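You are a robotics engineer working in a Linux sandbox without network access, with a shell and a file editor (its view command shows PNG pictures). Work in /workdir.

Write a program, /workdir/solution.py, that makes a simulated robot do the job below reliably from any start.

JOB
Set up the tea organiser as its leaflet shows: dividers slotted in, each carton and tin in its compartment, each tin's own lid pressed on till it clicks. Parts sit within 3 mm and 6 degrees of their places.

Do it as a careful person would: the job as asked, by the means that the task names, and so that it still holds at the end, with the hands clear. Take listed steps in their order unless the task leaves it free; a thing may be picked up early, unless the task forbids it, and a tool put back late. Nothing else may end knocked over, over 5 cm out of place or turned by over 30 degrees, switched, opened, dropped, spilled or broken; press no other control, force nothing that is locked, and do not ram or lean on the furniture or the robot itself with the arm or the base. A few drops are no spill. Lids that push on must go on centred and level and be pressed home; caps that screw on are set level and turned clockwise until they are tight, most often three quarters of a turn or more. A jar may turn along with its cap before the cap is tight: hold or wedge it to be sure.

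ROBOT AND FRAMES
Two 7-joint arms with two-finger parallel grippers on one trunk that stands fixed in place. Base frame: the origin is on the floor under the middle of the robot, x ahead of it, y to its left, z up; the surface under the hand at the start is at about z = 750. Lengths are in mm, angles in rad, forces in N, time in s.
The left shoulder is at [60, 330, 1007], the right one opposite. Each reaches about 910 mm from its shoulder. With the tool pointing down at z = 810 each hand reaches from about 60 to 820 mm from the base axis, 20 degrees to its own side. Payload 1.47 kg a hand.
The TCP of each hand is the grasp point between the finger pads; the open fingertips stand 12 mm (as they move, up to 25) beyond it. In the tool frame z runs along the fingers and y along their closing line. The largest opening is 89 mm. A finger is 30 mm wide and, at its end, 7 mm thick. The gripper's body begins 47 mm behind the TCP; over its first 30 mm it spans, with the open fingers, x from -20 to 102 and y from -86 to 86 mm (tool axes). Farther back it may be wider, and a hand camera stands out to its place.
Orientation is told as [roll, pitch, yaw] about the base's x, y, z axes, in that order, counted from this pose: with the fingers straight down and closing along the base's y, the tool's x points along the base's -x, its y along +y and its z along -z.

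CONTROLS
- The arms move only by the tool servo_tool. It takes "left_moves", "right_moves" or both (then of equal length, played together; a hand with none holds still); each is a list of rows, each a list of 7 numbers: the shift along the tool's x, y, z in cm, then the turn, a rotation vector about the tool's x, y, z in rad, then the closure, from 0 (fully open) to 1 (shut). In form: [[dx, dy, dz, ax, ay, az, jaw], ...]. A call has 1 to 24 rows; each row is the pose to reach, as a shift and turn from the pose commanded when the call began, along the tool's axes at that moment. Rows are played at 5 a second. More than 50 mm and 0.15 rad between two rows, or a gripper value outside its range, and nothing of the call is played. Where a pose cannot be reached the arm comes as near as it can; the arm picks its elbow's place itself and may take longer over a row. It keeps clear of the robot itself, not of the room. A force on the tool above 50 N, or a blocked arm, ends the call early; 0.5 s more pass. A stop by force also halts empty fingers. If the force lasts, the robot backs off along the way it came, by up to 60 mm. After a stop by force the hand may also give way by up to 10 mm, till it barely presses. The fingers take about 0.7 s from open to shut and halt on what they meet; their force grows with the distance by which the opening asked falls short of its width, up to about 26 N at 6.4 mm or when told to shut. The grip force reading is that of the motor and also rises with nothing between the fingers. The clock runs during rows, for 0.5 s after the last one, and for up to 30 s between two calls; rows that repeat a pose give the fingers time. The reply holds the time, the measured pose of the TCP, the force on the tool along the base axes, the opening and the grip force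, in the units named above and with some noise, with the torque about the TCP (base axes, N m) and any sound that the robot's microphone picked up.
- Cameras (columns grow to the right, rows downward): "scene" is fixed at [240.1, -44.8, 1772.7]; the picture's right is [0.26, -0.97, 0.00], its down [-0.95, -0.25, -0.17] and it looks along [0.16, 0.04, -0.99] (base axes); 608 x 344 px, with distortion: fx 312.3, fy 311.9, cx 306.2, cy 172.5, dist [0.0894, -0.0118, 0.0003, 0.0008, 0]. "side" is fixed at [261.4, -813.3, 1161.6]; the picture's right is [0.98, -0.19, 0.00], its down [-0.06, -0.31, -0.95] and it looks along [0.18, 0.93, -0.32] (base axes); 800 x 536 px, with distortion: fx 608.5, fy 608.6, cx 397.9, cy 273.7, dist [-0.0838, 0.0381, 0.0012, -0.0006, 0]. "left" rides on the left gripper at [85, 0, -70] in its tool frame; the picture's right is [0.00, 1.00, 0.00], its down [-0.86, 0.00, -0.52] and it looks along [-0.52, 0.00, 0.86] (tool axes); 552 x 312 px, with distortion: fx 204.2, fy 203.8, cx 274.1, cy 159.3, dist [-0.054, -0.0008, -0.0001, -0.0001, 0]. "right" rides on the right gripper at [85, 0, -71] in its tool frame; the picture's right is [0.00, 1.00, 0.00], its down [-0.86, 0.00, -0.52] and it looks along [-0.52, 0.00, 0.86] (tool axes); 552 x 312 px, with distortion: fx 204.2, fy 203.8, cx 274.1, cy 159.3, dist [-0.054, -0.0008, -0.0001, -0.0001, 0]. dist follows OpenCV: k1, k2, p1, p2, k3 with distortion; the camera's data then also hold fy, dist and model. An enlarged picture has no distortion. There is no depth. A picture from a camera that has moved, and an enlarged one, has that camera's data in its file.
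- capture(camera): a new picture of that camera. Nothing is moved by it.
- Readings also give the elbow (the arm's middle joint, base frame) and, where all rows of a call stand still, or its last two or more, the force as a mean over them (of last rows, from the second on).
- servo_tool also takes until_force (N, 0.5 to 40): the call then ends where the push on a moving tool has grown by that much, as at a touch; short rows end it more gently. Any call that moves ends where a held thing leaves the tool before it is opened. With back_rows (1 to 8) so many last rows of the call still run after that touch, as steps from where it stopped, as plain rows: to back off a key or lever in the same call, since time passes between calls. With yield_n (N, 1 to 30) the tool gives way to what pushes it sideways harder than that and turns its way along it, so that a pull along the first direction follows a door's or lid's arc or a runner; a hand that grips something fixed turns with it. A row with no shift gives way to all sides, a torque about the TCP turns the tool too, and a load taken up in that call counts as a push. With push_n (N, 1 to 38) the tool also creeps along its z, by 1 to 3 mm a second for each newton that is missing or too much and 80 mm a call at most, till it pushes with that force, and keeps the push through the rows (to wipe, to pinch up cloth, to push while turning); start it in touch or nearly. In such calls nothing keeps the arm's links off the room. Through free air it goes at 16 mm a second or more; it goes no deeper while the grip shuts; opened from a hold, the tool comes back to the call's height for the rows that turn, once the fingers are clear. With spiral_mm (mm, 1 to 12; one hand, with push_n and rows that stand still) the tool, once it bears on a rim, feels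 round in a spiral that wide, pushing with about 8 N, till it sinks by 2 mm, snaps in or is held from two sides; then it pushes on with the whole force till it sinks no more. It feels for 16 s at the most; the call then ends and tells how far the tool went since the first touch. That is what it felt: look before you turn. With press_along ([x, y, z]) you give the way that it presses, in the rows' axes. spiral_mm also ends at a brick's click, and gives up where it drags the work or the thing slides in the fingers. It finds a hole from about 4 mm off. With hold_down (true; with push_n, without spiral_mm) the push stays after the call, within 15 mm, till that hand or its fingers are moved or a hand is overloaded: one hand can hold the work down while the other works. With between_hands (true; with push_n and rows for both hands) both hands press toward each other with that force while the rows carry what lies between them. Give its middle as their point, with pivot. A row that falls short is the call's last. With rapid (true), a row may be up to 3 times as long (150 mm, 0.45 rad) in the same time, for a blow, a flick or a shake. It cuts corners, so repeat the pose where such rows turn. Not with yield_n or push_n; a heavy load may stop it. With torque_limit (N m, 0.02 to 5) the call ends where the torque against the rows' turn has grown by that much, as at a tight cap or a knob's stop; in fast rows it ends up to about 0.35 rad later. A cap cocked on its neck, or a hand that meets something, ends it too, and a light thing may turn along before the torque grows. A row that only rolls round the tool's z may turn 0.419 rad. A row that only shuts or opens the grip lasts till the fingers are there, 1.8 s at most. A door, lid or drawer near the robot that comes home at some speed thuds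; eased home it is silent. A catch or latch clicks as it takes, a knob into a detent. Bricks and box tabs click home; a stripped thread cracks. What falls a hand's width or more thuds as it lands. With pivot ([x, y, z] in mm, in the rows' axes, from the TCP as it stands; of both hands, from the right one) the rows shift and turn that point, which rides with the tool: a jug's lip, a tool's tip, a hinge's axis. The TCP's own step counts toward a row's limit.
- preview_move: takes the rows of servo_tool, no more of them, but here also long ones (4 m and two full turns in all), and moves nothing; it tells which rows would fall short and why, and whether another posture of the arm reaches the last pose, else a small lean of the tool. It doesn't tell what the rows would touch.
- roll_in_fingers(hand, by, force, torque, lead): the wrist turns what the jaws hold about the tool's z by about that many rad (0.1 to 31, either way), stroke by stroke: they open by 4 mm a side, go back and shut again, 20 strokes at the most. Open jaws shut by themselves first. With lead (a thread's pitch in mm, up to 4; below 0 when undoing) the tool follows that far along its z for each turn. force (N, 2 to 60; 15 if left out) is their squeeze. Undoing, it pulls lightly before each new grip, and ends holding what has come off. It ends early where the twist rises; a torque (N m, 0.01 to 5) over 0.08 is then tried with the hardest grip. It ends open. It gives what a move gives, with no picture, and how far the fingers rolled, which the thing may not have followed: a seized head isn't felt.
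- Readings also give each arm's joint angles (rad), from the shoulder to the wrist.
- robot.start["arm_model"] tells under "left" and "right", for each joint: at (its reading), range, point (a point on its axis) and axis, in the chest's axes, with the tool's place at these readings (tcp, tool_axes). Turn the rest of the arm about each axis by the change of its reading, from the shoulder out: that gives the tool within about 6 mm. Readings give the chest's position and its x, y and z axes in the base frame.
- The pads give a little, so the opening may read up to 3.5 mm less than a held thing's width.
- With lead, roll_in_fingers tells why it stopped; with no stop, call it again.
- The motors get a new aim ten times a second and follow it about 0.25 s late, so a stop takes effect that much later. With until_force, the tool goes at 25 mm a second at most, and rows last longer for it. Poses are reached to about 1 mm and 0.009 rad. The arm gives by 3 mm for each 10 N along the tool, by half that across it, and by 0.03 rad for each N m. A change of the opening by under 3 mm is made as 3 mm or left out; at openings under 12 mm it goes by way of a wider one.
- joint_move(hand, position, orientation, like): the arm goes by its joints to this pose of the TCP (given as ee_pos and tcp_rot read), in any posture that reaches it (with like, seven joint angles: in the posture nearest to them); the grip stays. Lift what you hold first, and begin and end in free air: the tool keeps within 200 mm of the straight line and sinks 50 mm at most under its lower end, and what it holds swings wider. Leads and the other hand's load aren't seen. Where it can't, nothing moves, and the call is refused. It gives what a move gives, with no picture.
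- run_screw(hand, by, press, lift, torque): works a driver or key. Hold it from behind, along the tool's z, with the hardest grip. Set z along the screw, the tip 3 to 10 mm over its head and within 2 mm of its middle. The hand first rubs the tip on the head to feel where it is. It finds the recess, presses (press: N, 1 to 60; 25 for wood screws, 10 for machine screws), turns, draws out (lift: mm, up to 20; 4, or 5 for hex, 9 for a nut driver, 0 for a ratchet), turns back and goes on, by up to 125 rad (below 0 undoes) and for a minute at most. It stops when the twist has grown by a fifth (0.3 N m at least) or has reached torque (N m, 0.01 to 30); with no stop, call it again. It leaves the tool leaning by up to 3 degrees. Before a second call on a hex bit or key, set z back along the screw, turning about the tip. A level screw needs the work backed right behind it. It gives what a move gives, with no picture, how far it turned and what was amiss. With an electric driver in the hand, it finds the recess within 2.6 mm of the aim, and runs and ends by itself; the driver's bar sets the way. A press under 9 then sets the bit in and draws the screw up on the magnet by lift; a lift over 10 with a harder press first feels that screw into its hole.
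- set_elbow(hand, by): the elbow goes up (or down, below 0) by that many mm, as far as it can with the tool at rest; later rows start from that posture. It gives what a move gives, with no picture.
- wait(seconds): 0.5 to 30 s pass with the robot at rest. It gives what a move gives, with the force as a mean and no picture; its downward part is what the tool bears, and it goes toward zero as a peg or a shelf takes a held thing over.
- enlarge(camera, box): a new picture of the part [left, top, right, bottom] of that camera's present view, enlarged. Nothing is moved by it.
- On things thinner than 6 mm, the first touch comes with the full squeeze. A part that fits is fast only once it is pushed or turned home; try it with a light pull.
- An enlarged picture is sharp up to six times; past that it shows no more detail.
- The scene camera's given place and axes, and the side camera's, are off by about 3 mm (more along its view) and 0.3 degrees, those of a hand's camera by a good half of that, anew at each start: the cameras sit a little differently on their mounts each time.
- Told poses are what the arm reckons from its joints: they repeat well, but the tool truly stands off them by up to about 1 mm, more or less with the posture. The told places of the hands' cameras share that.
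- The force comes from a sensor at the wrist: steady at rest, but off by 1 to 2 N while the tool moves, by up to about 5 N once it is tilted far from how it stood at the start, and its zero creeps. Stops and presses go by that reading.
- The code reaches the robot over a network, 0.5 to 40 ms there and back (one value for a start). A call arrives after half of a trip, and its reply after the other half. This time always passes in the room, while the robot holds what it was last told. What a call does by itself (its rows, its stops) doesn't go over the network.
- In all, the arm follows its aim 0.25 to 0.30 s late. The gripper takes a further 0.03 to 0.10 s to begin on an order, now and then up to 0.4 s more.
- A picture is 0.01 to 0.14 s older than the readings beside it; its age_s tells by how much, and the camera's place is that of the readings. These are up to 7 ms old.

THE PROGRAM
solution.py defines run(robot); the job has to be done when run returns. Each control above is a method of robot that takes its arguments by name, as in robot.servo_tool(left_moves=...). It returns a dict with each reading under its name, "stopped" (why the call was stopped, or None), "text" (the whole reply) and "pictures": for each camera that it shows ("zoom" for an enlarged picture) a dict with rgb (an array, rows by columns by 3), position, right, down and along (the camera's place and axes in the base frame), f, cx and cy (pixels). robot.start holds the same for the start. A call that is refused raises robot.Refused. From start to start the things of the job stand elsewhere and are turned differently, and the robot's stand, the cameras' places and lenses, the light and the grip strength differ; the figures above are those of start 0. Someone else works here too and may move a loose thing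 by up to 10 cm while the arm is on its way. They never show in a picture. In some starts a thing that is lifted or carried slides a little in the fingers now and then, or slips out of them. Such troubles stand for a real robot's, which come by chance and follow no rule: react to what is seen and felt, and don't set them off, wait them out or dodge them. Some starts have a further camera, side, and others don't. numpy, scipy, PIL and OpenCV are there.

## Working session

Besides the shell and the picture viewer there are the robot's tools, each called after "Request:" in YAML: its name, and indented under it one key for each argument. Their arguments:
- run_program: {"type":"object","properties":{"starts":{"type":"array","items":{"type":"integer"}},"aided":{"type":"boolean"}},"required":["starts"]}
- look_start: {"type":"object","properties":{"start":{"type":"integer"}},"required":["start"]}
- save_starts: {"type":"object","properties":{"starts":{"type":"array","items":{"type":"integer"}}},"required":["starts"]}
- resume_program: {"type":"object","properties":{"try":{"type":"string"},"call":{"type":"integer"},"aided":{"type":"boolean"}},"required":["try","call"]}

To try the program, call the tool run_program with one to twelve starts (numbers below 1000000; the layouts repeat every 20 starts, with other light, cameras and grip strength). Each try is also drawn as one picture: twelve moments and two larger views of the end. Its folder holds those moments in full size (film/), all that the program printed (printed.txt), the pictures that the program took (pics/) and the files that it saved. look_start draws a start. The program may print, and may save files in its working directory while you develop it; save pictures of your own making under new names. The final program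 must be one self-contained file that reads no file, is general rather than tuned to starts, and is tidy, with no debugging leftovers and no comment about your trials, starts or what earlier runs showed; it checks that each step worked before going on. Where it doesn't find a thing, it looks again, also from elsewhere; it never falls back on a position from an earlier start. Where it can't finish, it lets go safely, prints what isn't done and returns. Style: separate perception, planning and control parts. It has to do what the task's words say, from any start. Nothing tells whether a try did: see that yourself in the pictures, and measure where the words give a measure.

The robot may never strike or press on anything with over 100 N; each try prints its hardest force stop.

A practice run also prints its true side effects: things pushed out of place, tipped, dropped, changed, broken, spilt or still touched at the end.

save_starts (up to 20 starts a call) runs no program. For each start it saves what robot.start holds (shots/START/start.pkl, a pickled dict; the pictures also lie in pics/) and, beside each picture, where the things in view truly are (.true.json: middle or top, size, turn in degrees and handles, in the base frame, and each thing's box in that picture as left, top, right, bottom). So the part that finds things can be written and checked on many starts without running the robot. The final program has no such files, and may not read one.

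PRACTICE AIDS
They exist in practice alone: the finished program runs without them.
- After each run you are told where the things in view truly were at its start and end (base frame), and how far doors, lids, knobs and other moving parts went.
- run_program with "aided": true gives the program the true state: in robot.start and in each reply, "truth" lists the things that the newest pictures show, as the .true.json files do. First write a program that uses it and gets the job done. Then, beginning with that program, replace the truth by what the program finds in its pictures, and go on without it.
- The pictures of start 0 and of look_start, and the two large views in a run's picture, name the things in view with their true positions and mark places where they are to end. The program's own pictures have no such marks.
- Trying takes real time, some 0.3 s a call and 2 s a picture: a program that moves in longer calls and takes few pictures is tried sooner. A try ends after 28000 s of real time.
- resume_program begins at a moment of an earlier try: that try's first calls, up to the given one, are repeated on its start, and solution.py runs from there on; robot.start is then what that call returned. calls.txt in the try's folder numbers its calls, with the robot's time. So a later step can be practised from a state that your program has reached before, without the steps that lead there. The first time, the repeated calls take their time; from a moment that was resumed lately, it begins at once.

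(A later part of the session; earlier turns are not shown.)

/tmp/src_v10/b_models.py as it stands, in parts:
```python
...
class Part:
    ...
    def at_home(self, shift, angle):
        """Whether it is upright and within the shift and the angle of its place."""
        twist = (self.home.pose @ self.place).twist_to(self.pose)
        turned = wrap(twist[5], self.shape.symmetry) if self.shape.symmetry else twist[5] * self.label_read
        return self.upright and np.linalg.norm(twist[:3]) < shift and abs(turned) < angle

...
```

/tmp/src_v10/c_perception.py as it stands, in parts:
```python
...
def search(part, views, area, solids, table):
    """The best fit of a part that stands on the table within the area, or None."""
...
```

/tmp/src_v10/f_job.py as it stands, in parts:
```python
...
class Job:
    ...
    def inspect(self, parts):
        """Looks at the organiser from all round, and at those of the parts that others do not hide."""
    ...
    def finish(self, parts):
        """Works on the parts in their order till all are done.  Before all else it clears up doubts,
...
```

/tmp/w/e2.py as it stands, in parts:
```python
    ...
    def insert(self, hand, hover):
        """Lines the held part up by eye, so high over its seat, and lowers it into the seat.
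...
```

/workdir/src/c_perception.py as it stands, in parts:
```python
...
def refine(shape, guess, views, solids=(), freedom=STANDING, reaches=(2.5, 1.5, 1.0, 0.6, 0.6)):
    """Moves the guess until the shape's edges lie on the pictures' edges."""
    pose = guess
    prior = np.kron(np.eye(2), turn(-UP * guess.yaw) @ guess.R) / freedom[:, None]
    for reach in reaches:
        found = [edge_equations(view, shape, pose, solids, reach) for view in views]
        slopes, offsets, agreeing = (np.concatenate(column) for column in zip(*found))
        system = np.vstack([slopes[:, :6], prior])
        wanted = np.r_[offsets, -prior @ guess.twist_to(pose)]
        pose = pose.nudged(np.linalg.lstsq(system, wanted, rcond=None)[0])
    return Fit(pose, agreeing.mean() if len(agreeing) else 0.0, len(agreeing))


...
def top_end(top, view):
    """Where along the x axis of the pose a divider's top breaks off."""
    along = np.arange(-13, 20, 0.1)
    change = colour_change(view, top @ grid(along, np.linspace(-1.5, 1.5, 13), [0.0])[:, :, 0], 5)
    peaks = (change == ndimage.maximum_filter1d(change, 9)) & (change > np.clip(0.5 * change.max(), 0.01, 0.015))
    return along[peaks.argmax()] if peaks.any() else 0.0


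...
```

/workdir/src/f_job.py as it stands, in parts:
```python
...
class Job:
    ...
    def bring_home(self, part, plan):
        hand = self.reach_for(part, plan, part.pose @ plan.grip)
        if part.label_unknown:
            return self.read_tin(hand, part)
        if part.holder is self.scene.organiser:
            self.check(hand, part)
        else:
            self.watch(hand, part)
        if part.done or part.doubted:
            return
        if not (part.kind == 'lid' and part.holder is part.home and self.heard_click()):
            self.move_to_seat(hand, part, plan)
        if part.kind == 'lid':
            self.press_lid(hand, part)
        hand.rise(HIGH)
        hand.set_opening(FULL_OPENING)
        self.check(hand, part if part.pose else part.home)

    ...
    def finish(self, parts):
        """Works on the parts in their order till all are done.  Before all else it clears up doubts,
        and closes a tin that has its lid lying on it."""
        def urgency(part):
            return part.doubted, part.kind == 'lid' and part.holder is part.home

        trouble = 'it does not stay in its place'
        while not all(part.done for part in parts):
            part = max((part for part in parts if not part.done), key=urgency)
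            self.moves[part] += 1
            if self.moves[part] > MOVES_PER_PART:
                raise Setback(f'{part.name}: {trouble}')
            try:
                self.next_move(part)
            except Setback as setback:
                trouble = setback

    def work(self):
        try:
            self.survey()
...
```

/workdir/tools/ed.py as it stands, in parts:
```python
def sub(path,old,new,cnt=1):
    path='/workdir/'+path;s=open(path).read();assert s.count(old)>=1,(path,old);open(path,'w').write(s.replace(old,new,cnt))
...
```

```bash
cd /workdir && python3 tools/build.py tools/x_debug.py; for r in 043_start70 041_start63 041_start66; do echo $r; for c in red green; do grep -E "sight $c tin" runs/$r/trace.txt | sed -E 's/^([0-9]+) .*\|(-?[0-9.]+) t.*/\1:\2/' | tr '\n' ' '; echo; done; done; sed -n 1,166p src/a_geometry.py
```

```text
043_start70
289:0.3 291:37.3 293:38.9 296:38.8 312:-90.1 346:-90.7 387:-90.7 388:-90.8 390:-90.9 392:-91.1 394:-91.2 400:-91.3 401:-91.5 414:-91.7 449:-92.5 
260:0.1 262:-142.7 264:-90.9 266:-105.9 269:-106.0 287:-90.1 346:-90.4 358:-90.5 359:-90.6 361:-90.8 374:-90.7 449:-91.9 
041_start63
316:-0.1 318:-158.9 320:-143.3 323:-143.4 341:-89.2 374:-89.9 416:-89.9 417:-90.0 419:-90.1 432:-90.1 469:-91.0 
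284:-0.2 286:-87.9 288:-171.2 290:-123.9 292:-103.7 294:-97.6 297:-97.7 314:-89.4 374:-89.7 386:-89.7 387:-89.8 389:-90.0 391:-90.1 404:-90.0 469:-91.0 
041_start66
308:-0.0 310:-59.5 313:-59.6 332:-90.5 364:-90.9 404:-91.0 405:-91.2 407:-91.3 420:-91.3 456:-92.1 
281:0.2 283:-87.9 285:-88.7 288:-88.7 306:-90.5 364:-90.9 375:-91.0 376:-91.1 378:-91.2 380:-91.3 393:-91.3 456:-92.1 
"""Sets up the tea organiser as its leaflet shows.

Order of work: long divider, short dividers, cartons, tins, lids.  Lengths are in mm, angles in
rad, forces in N.  The file has these parts: geometry, models, perception, planning, control, job.
"""
from collections import Counter
from contextlib import suppress
from dataclasses import dataclass
from functools import cached_property
from itertools import product

import cv2
import numpy as np
from scipy import ndimage
from scipy.spatial import ConvexHull
from scipy.spatial.transform import Rotation
from scipy.stats import siegelslopes

# ======================================================================================
# Geometry
# ======================================================================================

UP = np.array([0.0, 0.0, 1.0])


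def turn(rotvec):
    return Rotation.from_rotvec(rotvec).as_matrix()


def wrap(angle, period=2 * np.pi):
    return (angle + period / 2) % period - period / 2


class Pose:
    """A rigid frame: origin p and axes R (as columns)."""

    def __init__(self, p=(0, 0, 0), R=np.eye(3)):
        self.p, self.R = np.array(p, float), np.array(R, float)

    @staticmethod
    def level(x, y, z, yaw=0.0):
        return Pose((x, y, z), turn(UP * yaw))

    def __matmul__(self, other):
        if isinstance(other, Pose):
            return Pose(self.p + self.R @ other.p, self.R @ other.R)
        return np.asarray(other, float) @ self.R.T + self.p

    def inverse(self):
        return Pose(-self.R.T @ self.p, self.R.T)

    def shifted(self, by):
        return Pose(self.p + by, self.R)

    def at_height(self, z):
        return Pose((*self.p[:2], z), self.R)

    def backed(self, distance):
        """Drawn back against its own z."""
        return self.shifted(-distance * self.R[:, 2])

    def levelled(self, z):
        return Pose.level(*self.p[:2], z, self.yaw)

    def nudged(self, twist):
        """Shifted and turned along its own axes."""
        return self @ Pose(twist[:3], turn(twist[3:]))

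    def twist_to(self, other):
        step = self.inverse() @ other
        return np.r_[step.p, Rotation.from_matrix(step.R).as_rotvec()]

    @property
    def yaw(self):
        return np.arctan2(-self.R[0, 1], self.R[1, 1])

    @property
    def tilt(self):
        return np.arccos(min(1.0, abs(self.R[2, 2])))


class Solid:
    """A convex body, the meet of the half spaces normal . x < offset."""

    def __init__(self, normals, offsets):
        self.normals, self.offsets = np.array(normals, float), np.array(offsets, float)

    @staticmethod
    def box(low, high):
        return Solid(np.vstack([np.eye(3), -np.eye(3)]), np.r_[high, np.negative(low)])

    @staticmethod
    def cylinder(radius, bottom, top):
        return Solid(np.vstack([circle(1, 0, 32), UP, -UP]), np.r_[[radius] * 32, top, -bottom])

    def placed(self, pose, margin=0.0):
        normals = self.normals @ pose.R.T
        return Solid(normals, self.offsets + normals @ pose.p + margin)

    def distance(self, points):
        return (points @ self.normals.T - self.offsets).max(axis=-1)

    def entry(self, eye, points):
        """Where the sight lines from the eye (0) to the points (1) enter the body; inf if they do not."""
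        start = self.normals @ eye - self.offsets
        rate = points @ self.normals.T - self.offsets - start
        crossing = -start / np.where(rate == 0, 1e-9, rate)
        enter = np.where(rate < 0, crossing, 0).max(axis=-1)
        leave = np.where(rate >= 0, crossing, 1).min(axis=-1)
        return np.where(enter < leave, enter, np.inf)


def first_hit(solids, eye, points):
    """Where the sight lines from the eye (0) to the points (1) meet the first solid; 1 if none."""
    nearest = np.ones(points.shape[:-1])
    for solid in solids:
        nearest = np.minimum(nearest, solid.entry(eye, points))
    return nearest


def unit(vectors):
    return vectors / (np.linalg.norm(vectors, axis=-1, keepdims=True) + 1e-9)


def axes_from(first, second):
    """Right-angled axes: one along the first vector, the next toward the second."""
    third = unit(np.cross(first, second))
    return np.column_stack([unit(first), np.cross(third, unit(first)), third])


def circle(radius, z, count):
    angles = np.arange(count) * 2 * np.pi / count
    return np.c_[radius * np.cos(angles), radius * np.sin(angles), np.full(count, z)]


def line_edge(a, b, spacing=5.0):
    """Samples of a straight edge, as rows of point and tangent, keeping off its two ends."""
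    a, b = np.array(a, float), np.array(b, float)
    length = np.linalg.norm(b - a)
    count = max(1, int(length / spacing))
    points = a + np.outer((np.arange(count) + 0.5) / count, b - a)
    return np.c_[points, np.tile((b - a) / length, (count, 1))]


def loop_edge(corners, spacing=5.0):
    pairs = zip(corners, np.roll(corners, -1, axis=0))
    return np.vstack([line_edge(a, b, spacing) for a, b in pairs])


def rectangle(half_x, half_y, z):
    return np.array([(half_x, half_y, z), (-half_x, half_y, z),
                     (-half_x, -half_y, z), (half_x, -half_y, z)], float)


def circle_edge(radius, z, count=48):
    return np.c_[circle(radius, z, count), np.cross(UP, circle(1, 0, count))]


def box_edges(half_x, half_y, height, spacing=5.0):
    foot, top = rectangle(half_x, half_y, 0), rectangle(half_x, half_y, height)
    uprights = [line_edge(a, b, spacing) for a, b in zip(foot, top)]
    return np.vstack([loop_edge(foot, spacing), loop_edge(top, spacing), *uprights])


def grid(*axes):
    return np.stack(np.meshgrid(*axes, indexing='ij'), axis=-1)
```

```bash
cd /workdir && cat tools/ed.py; python3 - <<'EOF'
import sys; sys.path.insert(0,'tools')
from ed import *
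sub(C,"""        slopes, offsets, agreeing = (np.concatenate(column) for column in zip(*found))
""","""        slopes, offsets, agreeing = (np.concatenate(column) for column in zip(*found))
        slopes[:, 5] *= shape.symmetry > 0        # a round part's edges tell nothing of its turn
""")
sub(C,"""    peaks = (change == ndimage.maximum_filter1d(change, 9)) & (change > np.clip(0.5 * change.max(), 0.01, 0.015))
""","""    least = np.clip(0.5 * change.max(), 0.01, 0.015)
    peaks = (change == ndimage.maximum_filter1d(change, 9)) & (change > least)
""")
EOF
python3 - <<'EOF'
import re,glob,os
from PIL import Image,ImageDraw
calls=[l.split() for l in open('/workdir/runs/042_start70/calls.txt')]
pic=[int(c[0]) for c in calls if c[3] in('enlarge','capture')]
fs=sorted(glob.glob('/workdir/runs/042_start70/pics/*.png'))
print(len(pic),len(fs),[os.path.basename(f) for f in fs[:8]])
z=[f for f in fs if 'zoom' in f];en=[int(c[0]) for c in calls if c[3]=='enlarge'];print(len(z),len(en))
m=dict(zip(en,z))
sel=[443,444,454,455,465,466,485,486,509,510,525,526]
W=Image.new('RGB',(4*400,3*226))
for i,k in enumerate(sel):
    im=Image.open(m[k]).convert('RGB').resize((400,226));ImageDraw.Draw(im).text((3,3),str(k),fill='yellow');W.paste(im,(i%4*400,i//4*226))
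W.save('/tmp/v/m.png')
EOF
```

```text
def sub(path,old,new,cnt=1):
    path='/workdir/'+path;s=open(path).read();assert s.count(old)>=1,(path,old);open(path,'w').write(s.replace(old,new,cnt))
def between(path,a,b,new):
    path='/workdir/'+path;s=open(path).read();i=s.index(a);j=s.index(b,i) if b else len(s);open(path,'w').write(s[:i]+new+s[j:])
A,B,C,D,E,F=['src/'+n+'.py' for n in('a_geometry','b_models','c_perception','d_planning','e_control','f_job')];X='tools/x_debug.py'
181 185 ['000_left.png', '000_right.png', '000_scene.png', '000_side.png', '003_zoom.png', '006_right.png', '009_right.png', '013_left.png']
177 177
```

View /tmp/v/m.png

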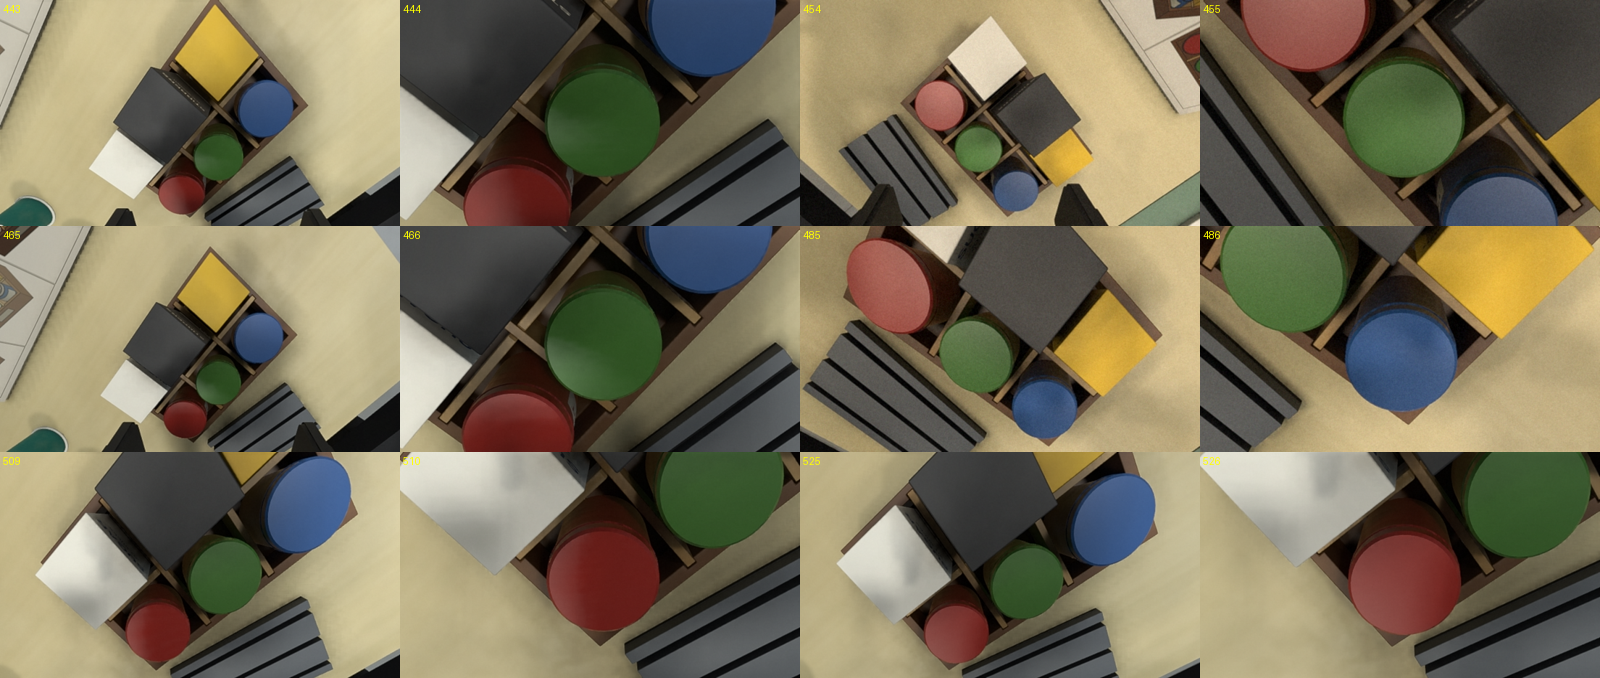

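```bash
cd /workdir && python3 - <<'EOF'
import sys; sys.path.insert(0,'tools')
from ed import *
sub(F,"""        if part.done or part.doubted:
            return
        if not (part.kind == 'lid'""","""        if part.doubted or (part.done and part.at_home(1.6, 0.06)):
            return
        if not (part.kind == 'lid'""")
sub(F,"""        and closes a tin that has its lid lying on it.\"\"\"""","""        and closes a tin that has its lid lying on it.  Returns whether it had to take hold of any.\"\"\"""")
sub(F,"""        trouble = 'it does not stay in its place'
""","""        trouble, last_plan = 'it does not stay in its place', self.plan
""")
sub(F,"""                trouble = setback

""","""                trouble = setback
        return self.plan is not last_plan

""")
sub(F,"""            while not all(part.done for part in parts):
                self.finish(parts)
                self.inspect(parts)
""","""            while self.finish(parts):
                self.inspect(parts)
""")
EOF
python3 tools/build.py tools/x_debug.py; cat src/d_planning.py
```

```text
from c_perception import *
# ======================================================================================
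# Planning
# ======================================================================================

TRANSIT = TABLE + 133.0       # a height above everything on the table
HIGH = TRANSIT + 66.0         # the height of an empty hand's TCP when it travels by the joints
GRIP_DEPTH = {'divider': 18.0, 'carton': 24.0, 'tin': 16.5, 'closed tin': 16.5, 'lid': 8.6}
APPROACH_GAP, RELEASE_GAP = 5.0, 2.3      # between each finger and the part
MAX_TILT = 0.88               # of the tool, where it works near the table
MEETING = np.array([450.0, 0.0, 1030.0])  # where one hand passes a part to the other


class Arm:
    """What an arm can reach with its elbow up and its tool pointing about down."""
    SPIN_LIMIT = 2.75
    HAND = hand_points(62.0)

    def __init__(self, side):
        self.side, self.shoulder = side, np.array([60.0, 330.0 * side, 1007.0])
        self.columns = self.shoulder[:2] * [(1, 1), (1, -1)]      # on which the two arms stand
        self.rest = np.array([340.0, 470.0 * side, 1060.0])

    def bearing(self, point):
        return np.arctan2(*(point - self.shoulder)[1::-1])

    def spin(self, pose):
        """The angle of the last joint."""
        return wrap(self.side * (pose.yaw - self.bearing(pose.p)) - np.pi)

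    def pose_at(self, point, spin):
        point = np.array(point, float)
        spin = np.clip(spin, -self.SPIN_LIMIT, self.SPIN_LIMIT)
        return tool_pose(*point, self.bearing(point) + self.side * (spin + np.pi))

    def nearest_pose(self, point, yaw):
        return self.pose_at(point, self.spin(tool_pose(*point, yaw)))

    def lookout(self, point, spin):
        """A pose from which the camera looks down at the point on a slant, as far as the arm reaches."""
        offset = (self.pose_at(point, spin) @ (50, 0, 0) - self.shoulder)[:2]
        offset = unit(offset) * np.clip(np.linalg.norm(offset), 260, 640)
        return self.pose_at((*(self.shoulder[:2] + offset), HIGH + 20), spin)

    def wrist(self, pose):
        """The wrist's place, counted from the shoulder."""
        return pose @ (0, 0, -247.0) - 76.0 * turn(UP * self.bearing(pose.p))[:, 0] - self.shoulder

    def stretch(self, pose):
        return np.linalg.norm(self.wrist(pose))

    def reaches(self, pose, height):
        """Whether the tool can come down to the pose from the height."""
        return (abs(self.spin(pose)) < self.SPIN_LIMIT
                and all(140 < self.stretch(end) < 628 for end in (pose, pose.at_height(height)))
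                and np.linalg.norm((pose @ self.HAND)[:, None, :2] - self.columns, axis=2).min() > 105)

    def posture(self, pose):
        """Joint angles for about that pose.  The elbow stands a little outward: with the upper arm
        upright the shoulder is singular, and passing there would wind its first joint to the end."""
        upper, fore, outward = 298.0, 351.0, 0.4
        stretch = np.clip(self.stretch(pose), fore - upper + 1, upper + fore - 1)
        forward = (np.arccos(unit(self.wrist(pose))[2]) - 0.17
                   - np.arccos((upper ** 2 + stretch ** 2 - fore ** 2) / (2 * upper * stretch)))
        heading, swing = -self.side * self.bearing(pose.p), np.arctan2(outward, forward)
        shoulder = heading - swing, np.hypot(outward, forward), swing
        if shoulder[0] < -2.6:
            shoulder = heading, forward, 0.0
        return [float(angle) for angle in (*shoulder, 1.9, -0.3, 1.2, self.spin(pose))]

    def route(self, start, goal, least_height):
        """Poses from over the start to over the goal, each at least at its least_height(pose).
        The wrist turns the way that it can."""
        ends = [np.r_[pose.p, self.spin(pose), tool_pose(*pose.p, pose.yaw).twist_to(pose)]
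                for pose in (start, goal)]
        change = ends[1] - ends[0]
        count = int(max(np.linalg.norm(change[:2]) / 13, np.linalg.norm(change[3:]) / 0.075)) + 2
        poses = [self.pose_at(state[:3], state[3]).nudged(state[4:]) for state in np.linspace(*ends, count)]
        poses[0], poses[-1] = start, goal
        heights = np.array([least_height(pose) for pose in poses])
        heights[[0, -1]] = np.maximum(heights[[0, -1]], (start.p[2], goal.p[2]))
        apart = abs(np.arange(count)[:, None] - np.arange(count))
        heights = (heights - 24.0 * np.maximum(apart - 1, 0)).max(axis=1)
        return [pose.at_height(height) for pose, height in zip(poses, heights)]


def carrying_height(scene, bulk):
    """A function that tells how high the tool must be in a pose for its bulk to pass over everything."""
    tall = scene.clutter[scene.clutter[:, 2] > TABLE + 35] * (1, 1, 0) + UP * (TRANSIT - 20)
    parts, clutter = Relief(scene.obstacles(), 15.0), Relief(tall, 25.0)

    def least_height(pose):
        points = pose @ bulk
        under = np.maximum(parts.at(points), clutter.at(points)).clip(min=TABLE + RIM)
        return pose.p[2] + (under + 20 - points[:, 2]).max()

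    return least_height


def clearance(tool, opening, obstacles):
    """The least distance between the hand and the obstacles as it comes along its axis to the pose."""
    low, high = hand_boxes(opening).transpose(1, 0, 2)
    low[:, 2] = -np.inf
    local = tool.inverse() @ obstacles
    near = local[((local > low.min(axis=0) - 15) & (local < high.max(axis=0) + 15)).all(axis=1)][:, None]
    gaps = np.maximum(low - near, near - high)
    distances = np.linalg.norm(np.maximum(gaps, 0), axis=2) + np.minimum(gaps.max(axis=2), 0)
    return distances.min(initial=15.0)


def ground_clearance(tool, opening):
    corners = np.array([list(product(*box.T)) for box in hand_boxes(opening)])
    return (tool @ corners)[..., 2].min() - TABLE


@dataclass
class Plan:
    arm: Arm
    grip: Pose                # the tool in the part's frame
    width: float              # of the part between the fingers
    gap: float                # between each finger and the part, as the hand comes at it
    seat: Pose = None         # where the part is to go, in its home's frame

    @property
    def opening(self):
        return self.width + 2 * self.gap


def gap_for(room):
    """The gap that lets the fingers pass midway between the part and what stands next to it."""
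    return np.clip((RELEASE_GAP + room) / 2, RELEASE_GAP, APPROACH_GAP)


def failures_near(tool, failed):
    """How many of the tool poses that have failed are like this one."""
    return sum(abs(tool.twist_to(pose) * [1, 1, 1, 40, 40, 40]).max() < 12 for pose in failed)


# ---- Moving an upright part to its place -------------------------------------------------

def grip_on(part, yaw, lean):
    """The tool's pose in the part's frame.  A divider is held with one end under the camera.
    Leaning fingers take a lid near their lower corners, which alone reach down its low wall."""
    length, width, height = part.shape.size
    along = {'divider': length / 2 - 87.5, 'lid': 8.0 * np.sign(lean)}.get(part.kind, 0.0)
    depth = GRIP_DEPTH[part.kind] - 15.7 * abs(np.sin(lean)) * (part.kind == 'lid')
    tips = tool_pose(0, 0, height - depth, yaw).nudged([along, 0, 0, 0, lean, 0])
    return tips.backed(fingertip(width))


def plan_move(scene, part, arms, failed):
    """The arm and grip that take the part to its place with the most room; None if there is none."""
    width = part.shape.size[1]
    count = round(2 * np.pi / (part.shape.symmetry or np.pi / 24))
    yaws = np.arange(count) * 2 * np.pi / count
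    turns = [0] if part.label_read else range(count)
    around_pick, around_place = scene.obstacles(part), scene.obstacles(part, part.home)
    best_merit, best, best_room = -np.inf, None, 0.0
    for lean in (0.0, 0.12, -0.12, 0.22, -0.22, 0.32, -0.32):
        grips = [grip_on(part, yaw, lean) for yaw in yaws]
        height = TRANSIT + grips[0].p[2]
        picks = [part.pose @ grip for grip in grips]
        drops = [part.home.pose @ part.place @ grip for grip in grips]
        pick_room = [clearance(pose, width + 2 * RELEASE_GAP, around_pick) for pose in picks]
        drop_room = [clearance(pose, width + 2 * RELEASE_GAP, around_place) for pose in drops]
        for arm in arms:
            drop_spins = {j: arm.spin(pose) for j, pose in enumerate(drops) if arm.reaches(pose, height)}
            for i in (i for i, pose in enumerate(picks) if pick_room[i] > 0 and arm.reaches(pose, height)):
                effort = 8 * abs(lean) + 0.003 * arm.stretch(picks[i]) + 3 * failures_near(picks[i], failed)
                for k in (k for k in turns if (i + k) % count in drop_spins):
                    j = (i + k) % count
                    room = min(pick_room[i], drop_room[j])
                    merit = (min(room, 4.0) + 0.2 * min(pick_room[i], 12.0) + 0.3 * min(drop_room[j], 6.0)
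                             - effort - 0.1 * abs(drop_spins[j] - arm.spin(picks[i])))
                    if merit > best_merit:
                        seat = part.place @ Pose.level(0, 0, 0, yaws[k])
                        best_merit, best_room = merit, room
                        best = Plan(arm, grips[i], width, gap_for(pick_room[i]), seat)
        if best_room > 0.5:
            break
    return best


# ---- Standing up a part that has fallen --------------------------------------------------

def any_grips(shape, direction, spread):
    """All grips that come within the spread (rad) of the direction, in the part's frame.
    Each is told as its firmness, the tool's pose and the width between the fingers."""
    skin = shape.skin(2.0)[0] - shape.middle
    closings = np.eye(3) if shape.symmetry else [UP, *circle(1, 0, 24)[:12]]
    for closing, angle in product(closings, np.arange(24) * np.pi / 12):
        approach = turn(closing * angle) @ (UP if closing[2] < 0.5 else np.eye(3)[1])
        across, width = np.cross(closing, approach), 2 * (skin @ closing).max()
        if width > 80 or approach @ direction < np.cos(spread):
            continue
        face = skin[skin @ closing > width / 2 - 0.15] @ np.column_stack([across, approach])
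        for offset, depth, side in product((0, -20, 20, -40, 40), (31, 22, 15, 8.5, 5.5, 2.7), (1, -1)):
            under = face[abs(face[:, 0] - offset) < 11]
            if len(under) > 3 and depth > min(np.ptp(under[:, 1]), 5):
                tip = under[:, 1].min() + depth
                lever = np.linalg.norm(under[under[:, 1] < tip].mean(axis=0))
                tips = Pose(shape.middle + offset * across + tip * approach,
                            np.column_stack([side * across, side * closing, approach]))
                yield np.log(min(depth, 15)) * 2 - lever / 20, tips.backed(fingertip(width)), width


def stands_up(grip, width):
    """Whether a hand with that grip can stand the part upright on the table."""
    return -grip.R[2, 2] > np.cos(MAX_TILT) and ground_clearance(grip.shifted(UP * TABLE), width) > 0.5


def plan_rescue(scene, part, arms, failed):
    """A grip on a part however it lies, best one that can stand it up; None if there is none."""
    options = []
    for firmness, grip, width in any_grips(part.shape, -part.pose.R[2], MAX_TILT):
        tool = part.pose @ grip
        lays_down = part.kind == 'carton' and grip.R[2, 2] < 0.75
        gain = (9 - 2 * grip.tilt) * stands_up(grip, width) + 6 * lays_down - 3 * (width > 60)
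        options.append((firmness + gain - 3 * tool.tilt - 3 * failures_near(tool, failed), grip, width))
    obstacles, own = scene.obstacles(part), part.pose @ part.shape.points
    best_merit, best = -np.inf, None
    for merit, grip, width in sorted(options, key=lambda option: -option[0]):
        if merit + 4.0 < best_merit:
            break
        tool, opening = part.pose @ grip, width + 2 * RELEASE_GAP
        able = [arm for arm in arms if arm.reaches(tool, HIGH)]
        if able and ground_clearance(tool, width) > 0.5 and clearance(tool, opening + 6, own) > 0.5:
            room = clearance(tool, opening, obstacles)
            if room > -0.5 and merit + min(room, 4.0) > best_merit:
                arm = min(able, key=lambda arm: abs(arm.stretch(tool) - 420) + 40 * abs(arm.spin(tool)))
                best_merit, best = merit + min(room, 4.0), Plan(arm, grip, width, gap_for(room))
    return best


def plan_handover(shape, giver, taker):
    """How the taker (an arm) gets a grip from above on what the giver's plan holds: the taker's plan,
    and the poses in which the part could be offered.  The tools lean toward each other."""
    bulk = giver.grip @ np.vstack([hand_points(giver.width), hand_points(giver.width + 2 * APPROACH_GAP)])
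    options = []
    for firmness, grip, width in any_grips(shape, -UP, 0.1):
        if stands_up(grip, width):
            plan = Plan(taker, grip, width, 2 * APPROACH_GAP)
            cameras_together = grip.R[:, 0] @ giver.grip.R[:, 0]
            room = min(clearance(grip, plan.opening, bulk), 8.0)
            options.append((firmness + room + 0.3 * cameras_together, plan))
    plan = max(options, key=lambda option: option[0])[1]
    giving, taking = giver.grip.R[:, 2], plan.grip.R[:, 2]
    in_part = axes_from(taking - giving, taking + giving + 0.01 * giver.grip.R[:, 0])
    opposed = giving @ taking < -0.8
    poses = []
    for roll in np.arange(-5.9, 6) * np.pi / 6 if opposed else (0.0, -0.4, 0.4):
        axes = turn([0, roll, 0]) @ axes_from(np.array([0, giver.arm.side, 0]), -UP) @ in_part.T
        poses.append(Pose(MEETING - axes @ shape.middle, axes))
    if opposed:
        poses.sort(key=lambda pose: -(pose @ giver.grip).R[2, 0] - (pose @ plan.grip).R[2, 0])
    return plan, poses


def stance(shape, plan):
    """How the plan's grip can put a part on the table: upright if it can, else lying as low as it can."""
    if stands_up(plan.grip, plan.width):
        return Pose(UP * TABLE)
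    _, closing, approach = plan.grip.R.T
    sides = circle(1, 0, 4 if shape.symmetry else 24)
    ups = [up for up in (-UP, *sides) if -approach @ up > np.cos(MAX_TILT)]
    up = min(ups or [-approach], key=lambda up: np.ptp(shape.points @ up) + approach @ up)
    axes = axes_from(UP, np.eye(3)[1]) @ axes_from(up, closing).T
    return Pose(UP * (TABLE - (shape.points @ up).min()) - (axes @ shape.middle) * (1, 1, 0), axes)


def plan_set_down(scene, part, plan, start):
    """The tool's pose that puts the held part on a free spot of the table near the start, or None.
    A carton that has to lie is laid so that a slanted grip can get at its top."""
    rest, obstacles = stance(part.shape, plan), scene.obstacles()
    grips = [rest @ plan.grip]
    if part.kind == 'carton' and abs(rest.R[2, 2]) < 0.5:
        slanted = [rest @ grip_on(part, k * np.pi / 2, np.pi / 4) for k in range(4)]
        grips.append(min(slanted, key=lambda tool: tool.R[2, 2]))
    spots = grid(*(np.arange(low, high, 12.0) for low, high in WORK_AREA.T), [0.0]).reshape(-1, 3)
    spots = spots[abs(np.linalg.norm((spots - plan.arm.shoulder)[:, :2], axis=1) - 440) < 170]
    outline = rest @ part.shape.skin(12.0)[0]
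    options = []
    for margin in (30.0, 15.0):
        relief = Relief(obstacles, margin)
        for turned in (Pose.level(0, 0, 0, k * np.pi / 6) for k in range(12)):
            prints = spots[:, None] + turned @ outline
            free = (relief.at(prints) <= TABLE).all(axis=1)
            free[free] = (scene.table.distance(prints[free]) < -margin).all(axis=1)
            effort = 40 * abs(wrap((turned @ grips[0]).yaw - start.yaw)) - 8 * margin
            options += [(effort + np.linalg.norm((spot - start.p)[:2]), turned.shifted(spot))
                        for spot in spots[free]]
    for _, place in sorted(options, key=lambda option: option[0]):
        tools = [place @ grip for grip in grips]
        if all(plan.arm.reaches(tool, HIGH) for tool in tools) and all(
                clearance(tool, plan.width + 2 * APPROACH_GAP, obstacles) > 10 for tool in tools):
            return tools[0]
    return None
```

Request:
run_program:
  starts: [75,76,77,78,79,80]
  aided: true

```text
start 75: the program ran to its end; ended at 671 s after 442 calls; force stops 0; side effects: none; picture: runs/045_start75/film.png
truly, at the start (base frame, mm): tea organiser middle [445.0, 10.0, 771.0], turned -94.0 degrees; long divider middle [312.0, 55.0, 772.0], turned -80.0 degrees; short divider middle [243.0, 43.0, 772.0], turned -80.0 degrees; short divider middle [277.0, 49.0, 772.0], turned -80.0 degrees; red tea tin middle [377.0, -198.0, 783.0], turned -31.0 degrees; green tea tin middle [286.0, -114.0, 783.0], turned 36.0 degrees; blue tea tin middle [494.0, -172.0, 783.0], turned -31.0 degrees; sugar carton middle [411.0, 199.0, 794.0], turned 74.0 degrees; stirrer carton middle [589.0, 166.0, 806.0], turned 35.0 degrees; sweetener carton middle [327.0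, 216.0, 784.0], turned -75.0 degrees; red tin lid middle [579.0, -118.0, 755.0], turned -107.0 degrees; green tin lid middle [597.0, -201.0, 755.0], turned -103.0 degrees; blue tin lid middle [606.0, 70.0, 755.0], turned 2.0 degrees; medium paper cup middle [453.0, 315.0, 789.0], turned -70.0 degrees; small paper cup middle [560.0, 290.0, 780.0], turned 98.0 degrees; large paper cup middle [293.0, 340.0, 796.0], turned -43.0 degrees
truly, at the end (base frame, mm): tea organiser middle [445.0, 9.0, 771.0], turned -94.0 degrees; long divider middle [445.0, 9.0, 774.0], turned -94.0 degrees; short divider middle [442.0, -23.0, 774.0], turned -4.0 degrees; short divider middle [447.0, 42.0, 774.0], turned -4.0 degrees; red tea tin middle [418.0, 77.0, 789.0], turned -95.0 degrees; green tea tin middle [413.0, 12.0, 789.0], turned -95.0 degrees; blue tea tin middle [408.0, -54.0, 789.0], turned -93.0 degrees; sugar carton middle [481.0, 71.0, 800.0], turned 86.0 degrees; stirrer carton middle [477.0, 6.0, 812.0], turned -4.0 degrees; sweetener carton middle [472.0, -58.0, 790.0], turned -94.0 degrees; red tin lid middle [418.0, 77.0, 819.0], turned -81.0 degrees; green tin lid middle [413.0, 12.0, 819.0], turned -69.0 degrees; blue tin lid middle [408.0, -54.0, 819.0], turned -14.0 degrees; medium paper cup middle [413.0, 410.0, 789.0], turned -43.0 degrees; small paper cup middle [288.0, 460.0, 780.0], turned -43.0 degrees; large paper cup middle [293.0, 340.0, 796.0], turned -43.0 degrees
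GRADE n 12 worst 1.3 mm 1 deg

calls 441 setbacks 0 real 405

start 76: the program ran to its end; ended at 682 s after 441 calls; force stops 0; side effects: none; picture: runs/045_start76/film.png
truly, at the start (base frame, mm): tea organiser middle [455.0, -57.0, 771.0], turned -85.0 degrees; long divider middle [304.0, -18.0, 772.0], turned -93.0 degrees; short divider middle [234.0, -14.0, 772.0], turned -93.0 degrees; short divider middle [269.0, -16.0, 772.0], turned -93.0 degrees; red tea tin middle [356.0, -234.0, 783.0], turned 11.0 degrees; green tea tin middle [268.0, -254.0, 783.0], turned 177.0 degrees; blue tea tin middle [474.0, -230.0, 783.0], turned 25.0 degrees; sugar carton middle [404.0, 165.0, 794.0], turned -173.0 degrees; stirrer carton middle [608.0, 72.0, 806.0], turned -18.0 degrees; sweetener carton middle [309.0, 180.0, 784.0], turned -168.0 degrees; red tin lid middle [586.0, -166.0, 755.0], turned -78.0 degrees; green tin lid middle [610.0, -15.0, 755.0], turned -21.0 degrees; blue tin lid middle [521.0, 144.0, 755.0], turned 171.0 degrees; small paper cup middle [560.0, 240.0, 780.0], turned 98.0 degrees; large paper cup middle [533.0, 340.0, 796.0], turned 98.0 degrees; medium paper cup middle [453.0, 265.0, 789.0], turned -70.0 degrees
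truly, at the end (base frame, mm): tea organiser middle [455.0, -57.0, 771.0], turned -85.0 degrees; long divider middle [455.0, -57.0, 774.0], turned -85.0 degrees; short divider middle [458.0, -89.0, 774.0], turned -175.0 degrees; short divider middle [452.0, -25.0, 774.0], turned -175.0 degrees; red tea tin middle [416.0, 6.0, 789.0], turned -84.0 degrees; green tea tin middle [423.0, -60.0, 789.0], turned -85.0 degrees; blue tea tin middle [428.0, -125.0, 789.0], turned -85.0 degrees; sugar carton middle [481.0, 11.0, 800.0], turned -175.0 degrees; stirrer carton middle [488.0, -55.0, 812.0], turned 5.0 degrees; sweetener carton middle [493.0, -120.0, 790.0], turned -175.0 degrees; red tin lid middle [416.0, 6.0, 819.0], turned -43.0 degrees; green tin lid middle [423.0, -60.0, 819.0], turned 29.0 degrees; blue tin lid middle [428.0, -125.0, 819.0], turned 130.0 degrees; small paper cup middle [288.0, 410.0, 780.0], turned -43.0 degrees; medium paper cup middle [413.0, 360.0, 789.0], turned -43.0 degrees; large paper cup middle [293.0, 545.0, 783.0], turned 47.0 degrees
GRADE n 12 worst 1.4 mm 1 deg

calls 440 setbacks 0 real 425

start 77: the program ran to its end; ended at 722 s after 463 calls; force stops 0; side effects: none; picture: runs/045_start77/film.png
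truly, at the start (base frame, mm): tea organiser middle [502.0, -65.0, 771.0], turned -89.0 degrees; long divider middle [369.0, -82.0, 772.0], turned -78.0 degrees; short divider middle [301.0, -96.0, 772.0], turned -78.0 degrees; short divider middle [335.0, -89.0, 772.0], turned -78.0 degrees; red tea tin middle [406.0, -231.0, 783.0], turned 85.0 degrees; green tea tin middle [299.0, -234.0, 783.0], turned -96.0 degrees; blue tea tin middle [509.0, -249.0, 783.0], turned 25.0 degrees; sugar carton middle [407.0, 92.0, 794.0], turned -180.0 degrees; stirrer carton middle [521.0, 129.0, 806.0], turned 53.0 degrees; sweetener carton middle [323.0, 182.0, 784.0], turned 97.0 degrees; red tin lid middle [635.0, -127.0, 755.0], turned -135.0 degrees; green tin lid middle [630.0, -228.0, 755.0], turned 166.0 degrees; blue tin lid middle [630.0, -32.0, 755.0], turned -88.0 degrees; large paper cup middle [343.0, 290.0, 796.0], turned -43.0 degrees; divider stand middle [335.0, -89.0, 757.0], turned -78.0 degrees; medium paper cup middle [503.0, 265.0, 789.0], turned -70.0 degrees
truly, at the end (base frame, mm): tea organiser middle [502.0, -65.0, 771.0], turned -89.0 degrees; long divider middle [502.0, -65.0, 774.0], turned -89.0 degrees; short divider middle [503.0, -97.0, 774.0], turned -180.0 degrees; short divider middle [502.0, -32.0, 774.0], turned 1.0 degrees; red tea tin middle [470.0, 0.0, 789.0], turned -88.0 degrees; green tea tin middle [469.0, -65.0, 789.0], turned -89.0 degrees; blue tea tin middle [471.0, -130.0, 789.0], turned -90.0 degrees; sugar carton middle [534.0, 0.0, 800.0], turned -179.0 degrees; stirrer carton middle [535.0, -66.0, 812.0], turned 1.0 degrees; sweetener carton middle [535.0, -129.0, 790.0], turned 91.0 degrees; red tin lid middle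 [470.0, 0.0, 819.0], turned -37.0 degrees; green tin lid middle [469.0, -65.0, 819.0], turned -178.0 degrees; blue tin lid middle [471.0, -130.0, 819.0], turned -64.0 degrees; small paper cup middle [338.0, 410.0, 780.0], turned -43.0 degrees; large paper cup middle [343.0, 545.0, 783.0], turned 47.0 degrees; large paper cup middle [343.0, 290.0, 796.0], turned -43.0 degrees
GRADE n 12 worst 1.7 mm 1 deg
288 t0 red tin it is not where it was seen
calls 462 setbacks 1 real 446

start 78: the program ran to its end; ended at 715 s after 452 calls; force stops 0; side effects: none; picture: runs/045_start78/film.png
truly, at the start (base frame, mm): tea organiser middle [482.0, -43.0, 771.0], turned -83.0 degrees; long divider middle [361.0, -24.0, 772.0], turned -89.0 degrees; short divider middle [291.0, -25.0, 772.0], turned -89.0 degrees; short divider middle [326.0, -25.0, 772.0], turned -89.0 degrees; red tea tin middle [308.0, -191.0, 783.0], turned 107.0 degrees; green tea tin middle [339.0, -272.0, 783.0], turned -8.0 degrees; blue tea tin middle [583.0, -225.0, 783.0], turned 35.0 degrees; sugar carton middle [451.0, 121.0, 794.0], turned -88.0 degrees; stirrer carton middle [555.0, 139.0, 806.0], turned -130.0 degrees; sweetener carton middle [313.0, 168.0, 784.0], turned 112.0 degrees; red tin lid middle [629.0, -137.0, 755.0], turned -107.0 degrees; green tin lid middle [462.0, -254.0, 755.0], turned -65.0 degrees; blue tin lid middle [623.0, -21.0, 755.0], turned -3.0 degrees; large paper cup middle [343.0, 290.0, 796.0], turned -43.0 degrees; medium paper cup middle [503.0, 265.0, 789.0], turned -70.0 degrees; medium paper cup middle [463.0, 360.0, 789.0], turned -43.0 degrees
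truly, at the end (base frame, mm): tea organiser middle [482.0, -43.0, 771.0], turned -83.0 degrees; long divider middle [482.0, -43.0, 774.0], turned -83.0 degrees; short divider middle [486.0, -75.0, 774.0], turned -173.0 degrees; short divider middle [478.0, -10.0, 774.0], turned -173.0 degrees; red tea tin middle [442.0, 18.0, 789.0], turned -82.0 degrees; green tea tin middle [450.0, -46.0, 789.0], turned -82.0 degrees; blue tea tin middle [457.0, -111.0, 789.0], turned -83.0 degrees; sugar carton middle [507.0, 26.0, 800.0], turned -83.0 degrees; stirrer carton middle [515.0, -40.0, 812.0], turned -173.0 degrees; sweetener carton middle [523.0, -104.0, 790.0], turned 96.0 degrees; red tin lid middle [442.0, 18.0, 819.0], turned -93.0 degrees; green tin lid middle [450.0, -46.0, 819.0], turned -42.0 degrees; blue tin lid middle [457.0, -111.0, 819.0], turned -4.0 degrees; small paper cup middle [338.0, 410.0, 780.0], turned -43.0 degrees; large paper cup middle [343.0, 545.0, 783.0], turned 47.0 degrees; large paper cup middle [343.0, 290.0, 796.0], turned -43.0 degrees
GRADE n 12 worst 1.2 mm 1 deg
191 t0 sweetener carton it is not where it was seen
calls 451 setbacks 1 real 433

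start 79: the program ran to its end; ended at 776 s after 474 calls; force stops 0; side effects: none; picture: runs/045_start79/film.png
truly, at the start (base frame, mm): tea organiser middle [566.0, -97.0, 771.0], turned -91.0 degrees; long divider middle [430.0, -141.0, 772.0], turned -81.0 degrees; short divider middle [361.0, -152.0, 772.0], turned -81.0 degrees; short divider middle [395.0, -147.0, 772.0], turned -81.0 degrees; red tea tin middle [515.0, -300.0, 783.0], turned -85.0 degrees; green tea tin middle [434.0, -319.0, 783.0], turned 169.0 degrees; blue tea tin middle [599.0, -282.0, 783.0], turned -109.0 degrees; sugar carton middle [427.0, 12.0, 794.0], turned 78.0 degrees; stirrer carton middle [473.0, 99.0, 806.0], turned 176.0 degrees; sweetener carton middle [356.0, 94.0, 784.0], turned -65.0 degrees; red tin lid middle [697.0, -13.0, 755.0], turned 17.0 degrees; green tin lid middle [684.0, -267.0, 755.0], turned 151.0 degrees; blue tin lid middle [693.0, -139.0, 755.0], turned -52.0 degrees; large paper cup middle [393.0, 240.0, 796.0], turned -43.0 degrees; divider stand middle [395.0, -147.0, 757.0], turned -81.0 degrees; medium paper cup middle [553.0, 215.0, 789.0], turned -70.0 degrees
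truly, at the end (base frame, mm): tea organiser middle [566.0, -97.0, 771.0], turned -91.0 degrees; long divider middle [566.0, -97.0, 774.0], turned -91.0 degrees; short divider middle [566.0, -129.0, 774.0], turned 179.0 degrees; short divider middle [567.0, -64.0, 774.0], turned -1.0 degrees; red tea tin middle [534.0, -33.0, 789.0], turned -93.0 degrees; green tea tin middle [534.0, -96.0, 789.0], turned -92.0 degrees; blue tea tin middle [533.0, -162.0, 789.0], turned -92.0 degrees; sugar carton middle [600.0, -33.0, 800.0], turned 89.0 degrees; stirrer carton middle [599.0, -96.0, 812.0], turned 179.0 degrees; sweetener carton middle [598.0, -162.0, 790.0], turned -91.0 degrees; red tin lid middle [534.0, -33.0, 819.0], turned 140.0 degrees; green tin lid middle [534.0, -96.0, 819.0], turned 172.0 degrees; blue tin lid middle [533.0, -162.0, 819.0], turned -114.0 degrees; large paper cup middle [393.0, 495.0, 783.0], turned 47.0 degrees; small paper cup middle [388.0, 360.0, 780.0], turned -43.0 degrees; large paper cup middle [393.0, 240.0, 796.0], turned -43.0 degrees
GRADE n 12 worst 1.7 mm 2 deg
242 t373 stirrer carton it slipped out of the fingers
402 t0 red lid it is not where it was seen
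calls 473 setbacks 2 real 472

start 80: the program ran to its end; ended at 689 s after 450 calls; force stops 0; side effects: none; picture: runs/045_start80/film.png
truly, at the start (base frame, mm): tea organiser middle [472.0, -23.0, 771.0], turned -98.0 degrees; long divider middle [348.0, -39.0, 772.0], turned -89.0 degrees; short divider middle [278.0, -40.0, 772.0], turned -89.0 degrees; short divider middle [313.0, -39.0, 772.0], turned -89.0 degrees; red tea tin middle [396.0, -194.0, 783.0], turned -86.0 degrees; green tea tin middle [315.0, -190.0, 783.0], turned -168.0 degrees; blue tea tin middle [541.0, -197.0, 783.0], turned -113.0 degrees; sugar carton middle [502.0, 164.0, 794.0], turned -9.0 degrees; stirrer carton middle [625.0, 188.0, 806.0], turned 51.0 degrees; sweetener carton middle [382.0, 199.0, 784.0], turned 140.0 degrees; red tin lid middle [647.0, 96.0, 755.0], turned 58.0 degrees; green tin lid middle [636.0, -85.0, 755.0], turned -6.0 degrees; blue tin lid middle [650.0, -4.0, 755.0], turned 99.0 degrees; large paper cup middle [343.0, 340.0, 796.0], turned -43.0 degrees; divider stand middle [313.0, -39.0, 757.0], turned -89.0 degrees; pizza square middle [595.0, -356.0, 769.0], turned -86.0 degrees
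truly, at the end (base frame, mm): tea organiser middle [473.0, -22.0, 771.0], turned -98.0 degrees; long divider middle [473.0, -22.0, 774.0], turned -98.0 degrees; short divider middle [469.0, -54.0, 774.0], turned 172.0 degrees; short divider middle [477.0, 10.0, 774.0], turned -8.0 degrees; red tea tin middle [450.0, 46.0, 789.0], turned -96.0 degrees; green tea tin middle [442.0, -18.0, 789.0], turned -98.0 degrees; blue tea tin middle [432.0, -82.0, 789.0], turned -98.0 degrees; sugar carton middle [514.0, 37.0, 800.0], turned -8.0 degrees; stirrer carton middle [505.0, -28.0, 812.0], turned -8.0 degrees; sweetener carton middle [496.0, -91.0, 790.0], turned 82.0 degrees; red tin lid middle [450.0, 46.0, 819.0], turned 44.0 degrees; green tin lid middle [442.0, -18.0, 819.0], turned 8.0 degrees; blue tin lid middle [432.0, -82.0, 819.0], turned 107.0 degrees; small paper cup middle [338.0, 460.0, 780.0], turned -43.0 degrees; large paper cup middle [343.0, 340.0, 796.0], turned -43.0 degrees; medium paper cup middle [463.0, 410.0, 789.0], turned -43.0 degrees
truly, parts that move: pizza box right front ear turns from 90 (shut) to 0 (open) degrees: -0 at the start, -0 to -0 on the way, -0 at the end
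GRADE n 12 worst 1.5 mm 2 deg
291 t0 red tin it is not where it was seen
calls 449 setbacks 1 real 415
```

```bash
cd /workdir && cp -r src /tmp/src_v11; for r in 045_start75 045_start79; do grep -E "sight green tin" runs/$r/trace.txt | sed -E 's/^([0-9]+) .*\|(-?[0-9.]+) t.*/\1:\2/' | tr '\n' ' '; echo; done; python3 - <<'EOF'
import re,glob,numpy as np
d={}
for f in glob.glob('/workdir/runs/04[0135]_*/trace.txt'):
    for l in open(f):
        m=re.search(r'CHECK (.*) (divider|carton|closed tin|tin) seen \[(.*?)\] true \[(.*?)\]',l)
        if m: d.setdefault(m[2],[]).append(np.r_[np.array(m[3].split(),float),np.array(m[4].split(),float)])
for k,v in d.items():
    v=np.array(v);print(k,len(v),'seen mean',v[:,:2].mean(0).round(2),'sd',v[:,:2].std(0).round(2),'err mean',(v[:,:2]-v[:,2:]).mean(0).round(2),'sd',(v[:,:2]-v[:,2:]).std(0).round(2),'max seen',np.hypot(*v[:,:2].T).max().round(1))
EOF
```

```text
264:0.0 266:36.8 269:36.8 285:-93.9 345:-94.0 357:-94.0 358:-94.0 360:-94.0 362:-94.0 375:-94.0 440:-93.9 
283:-0.0 285:-144.0 287:-177.0 289:169.5 292:169.5 308:-90.7 368:-90.9 380:-90.9 384:-90.9 397:-90.9 472:-90.9 
divider 48 seen mean [0. 0.] sd [0. 0.] err mean [ 0.16 -0.23] sd [0.47 0.42] max seen 0.0
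carton 48 seen mean [0.18 0.17] sd [0.48 0.43] err mean [-0.28 -0.09] sd [0.64 0.44] max seen 1.3
tin 120 seen mean [0.04 0.31] sd [0.82 1.23] err mean [0.12 0.03] sd [0.45 0.58] max seen 5.3
```

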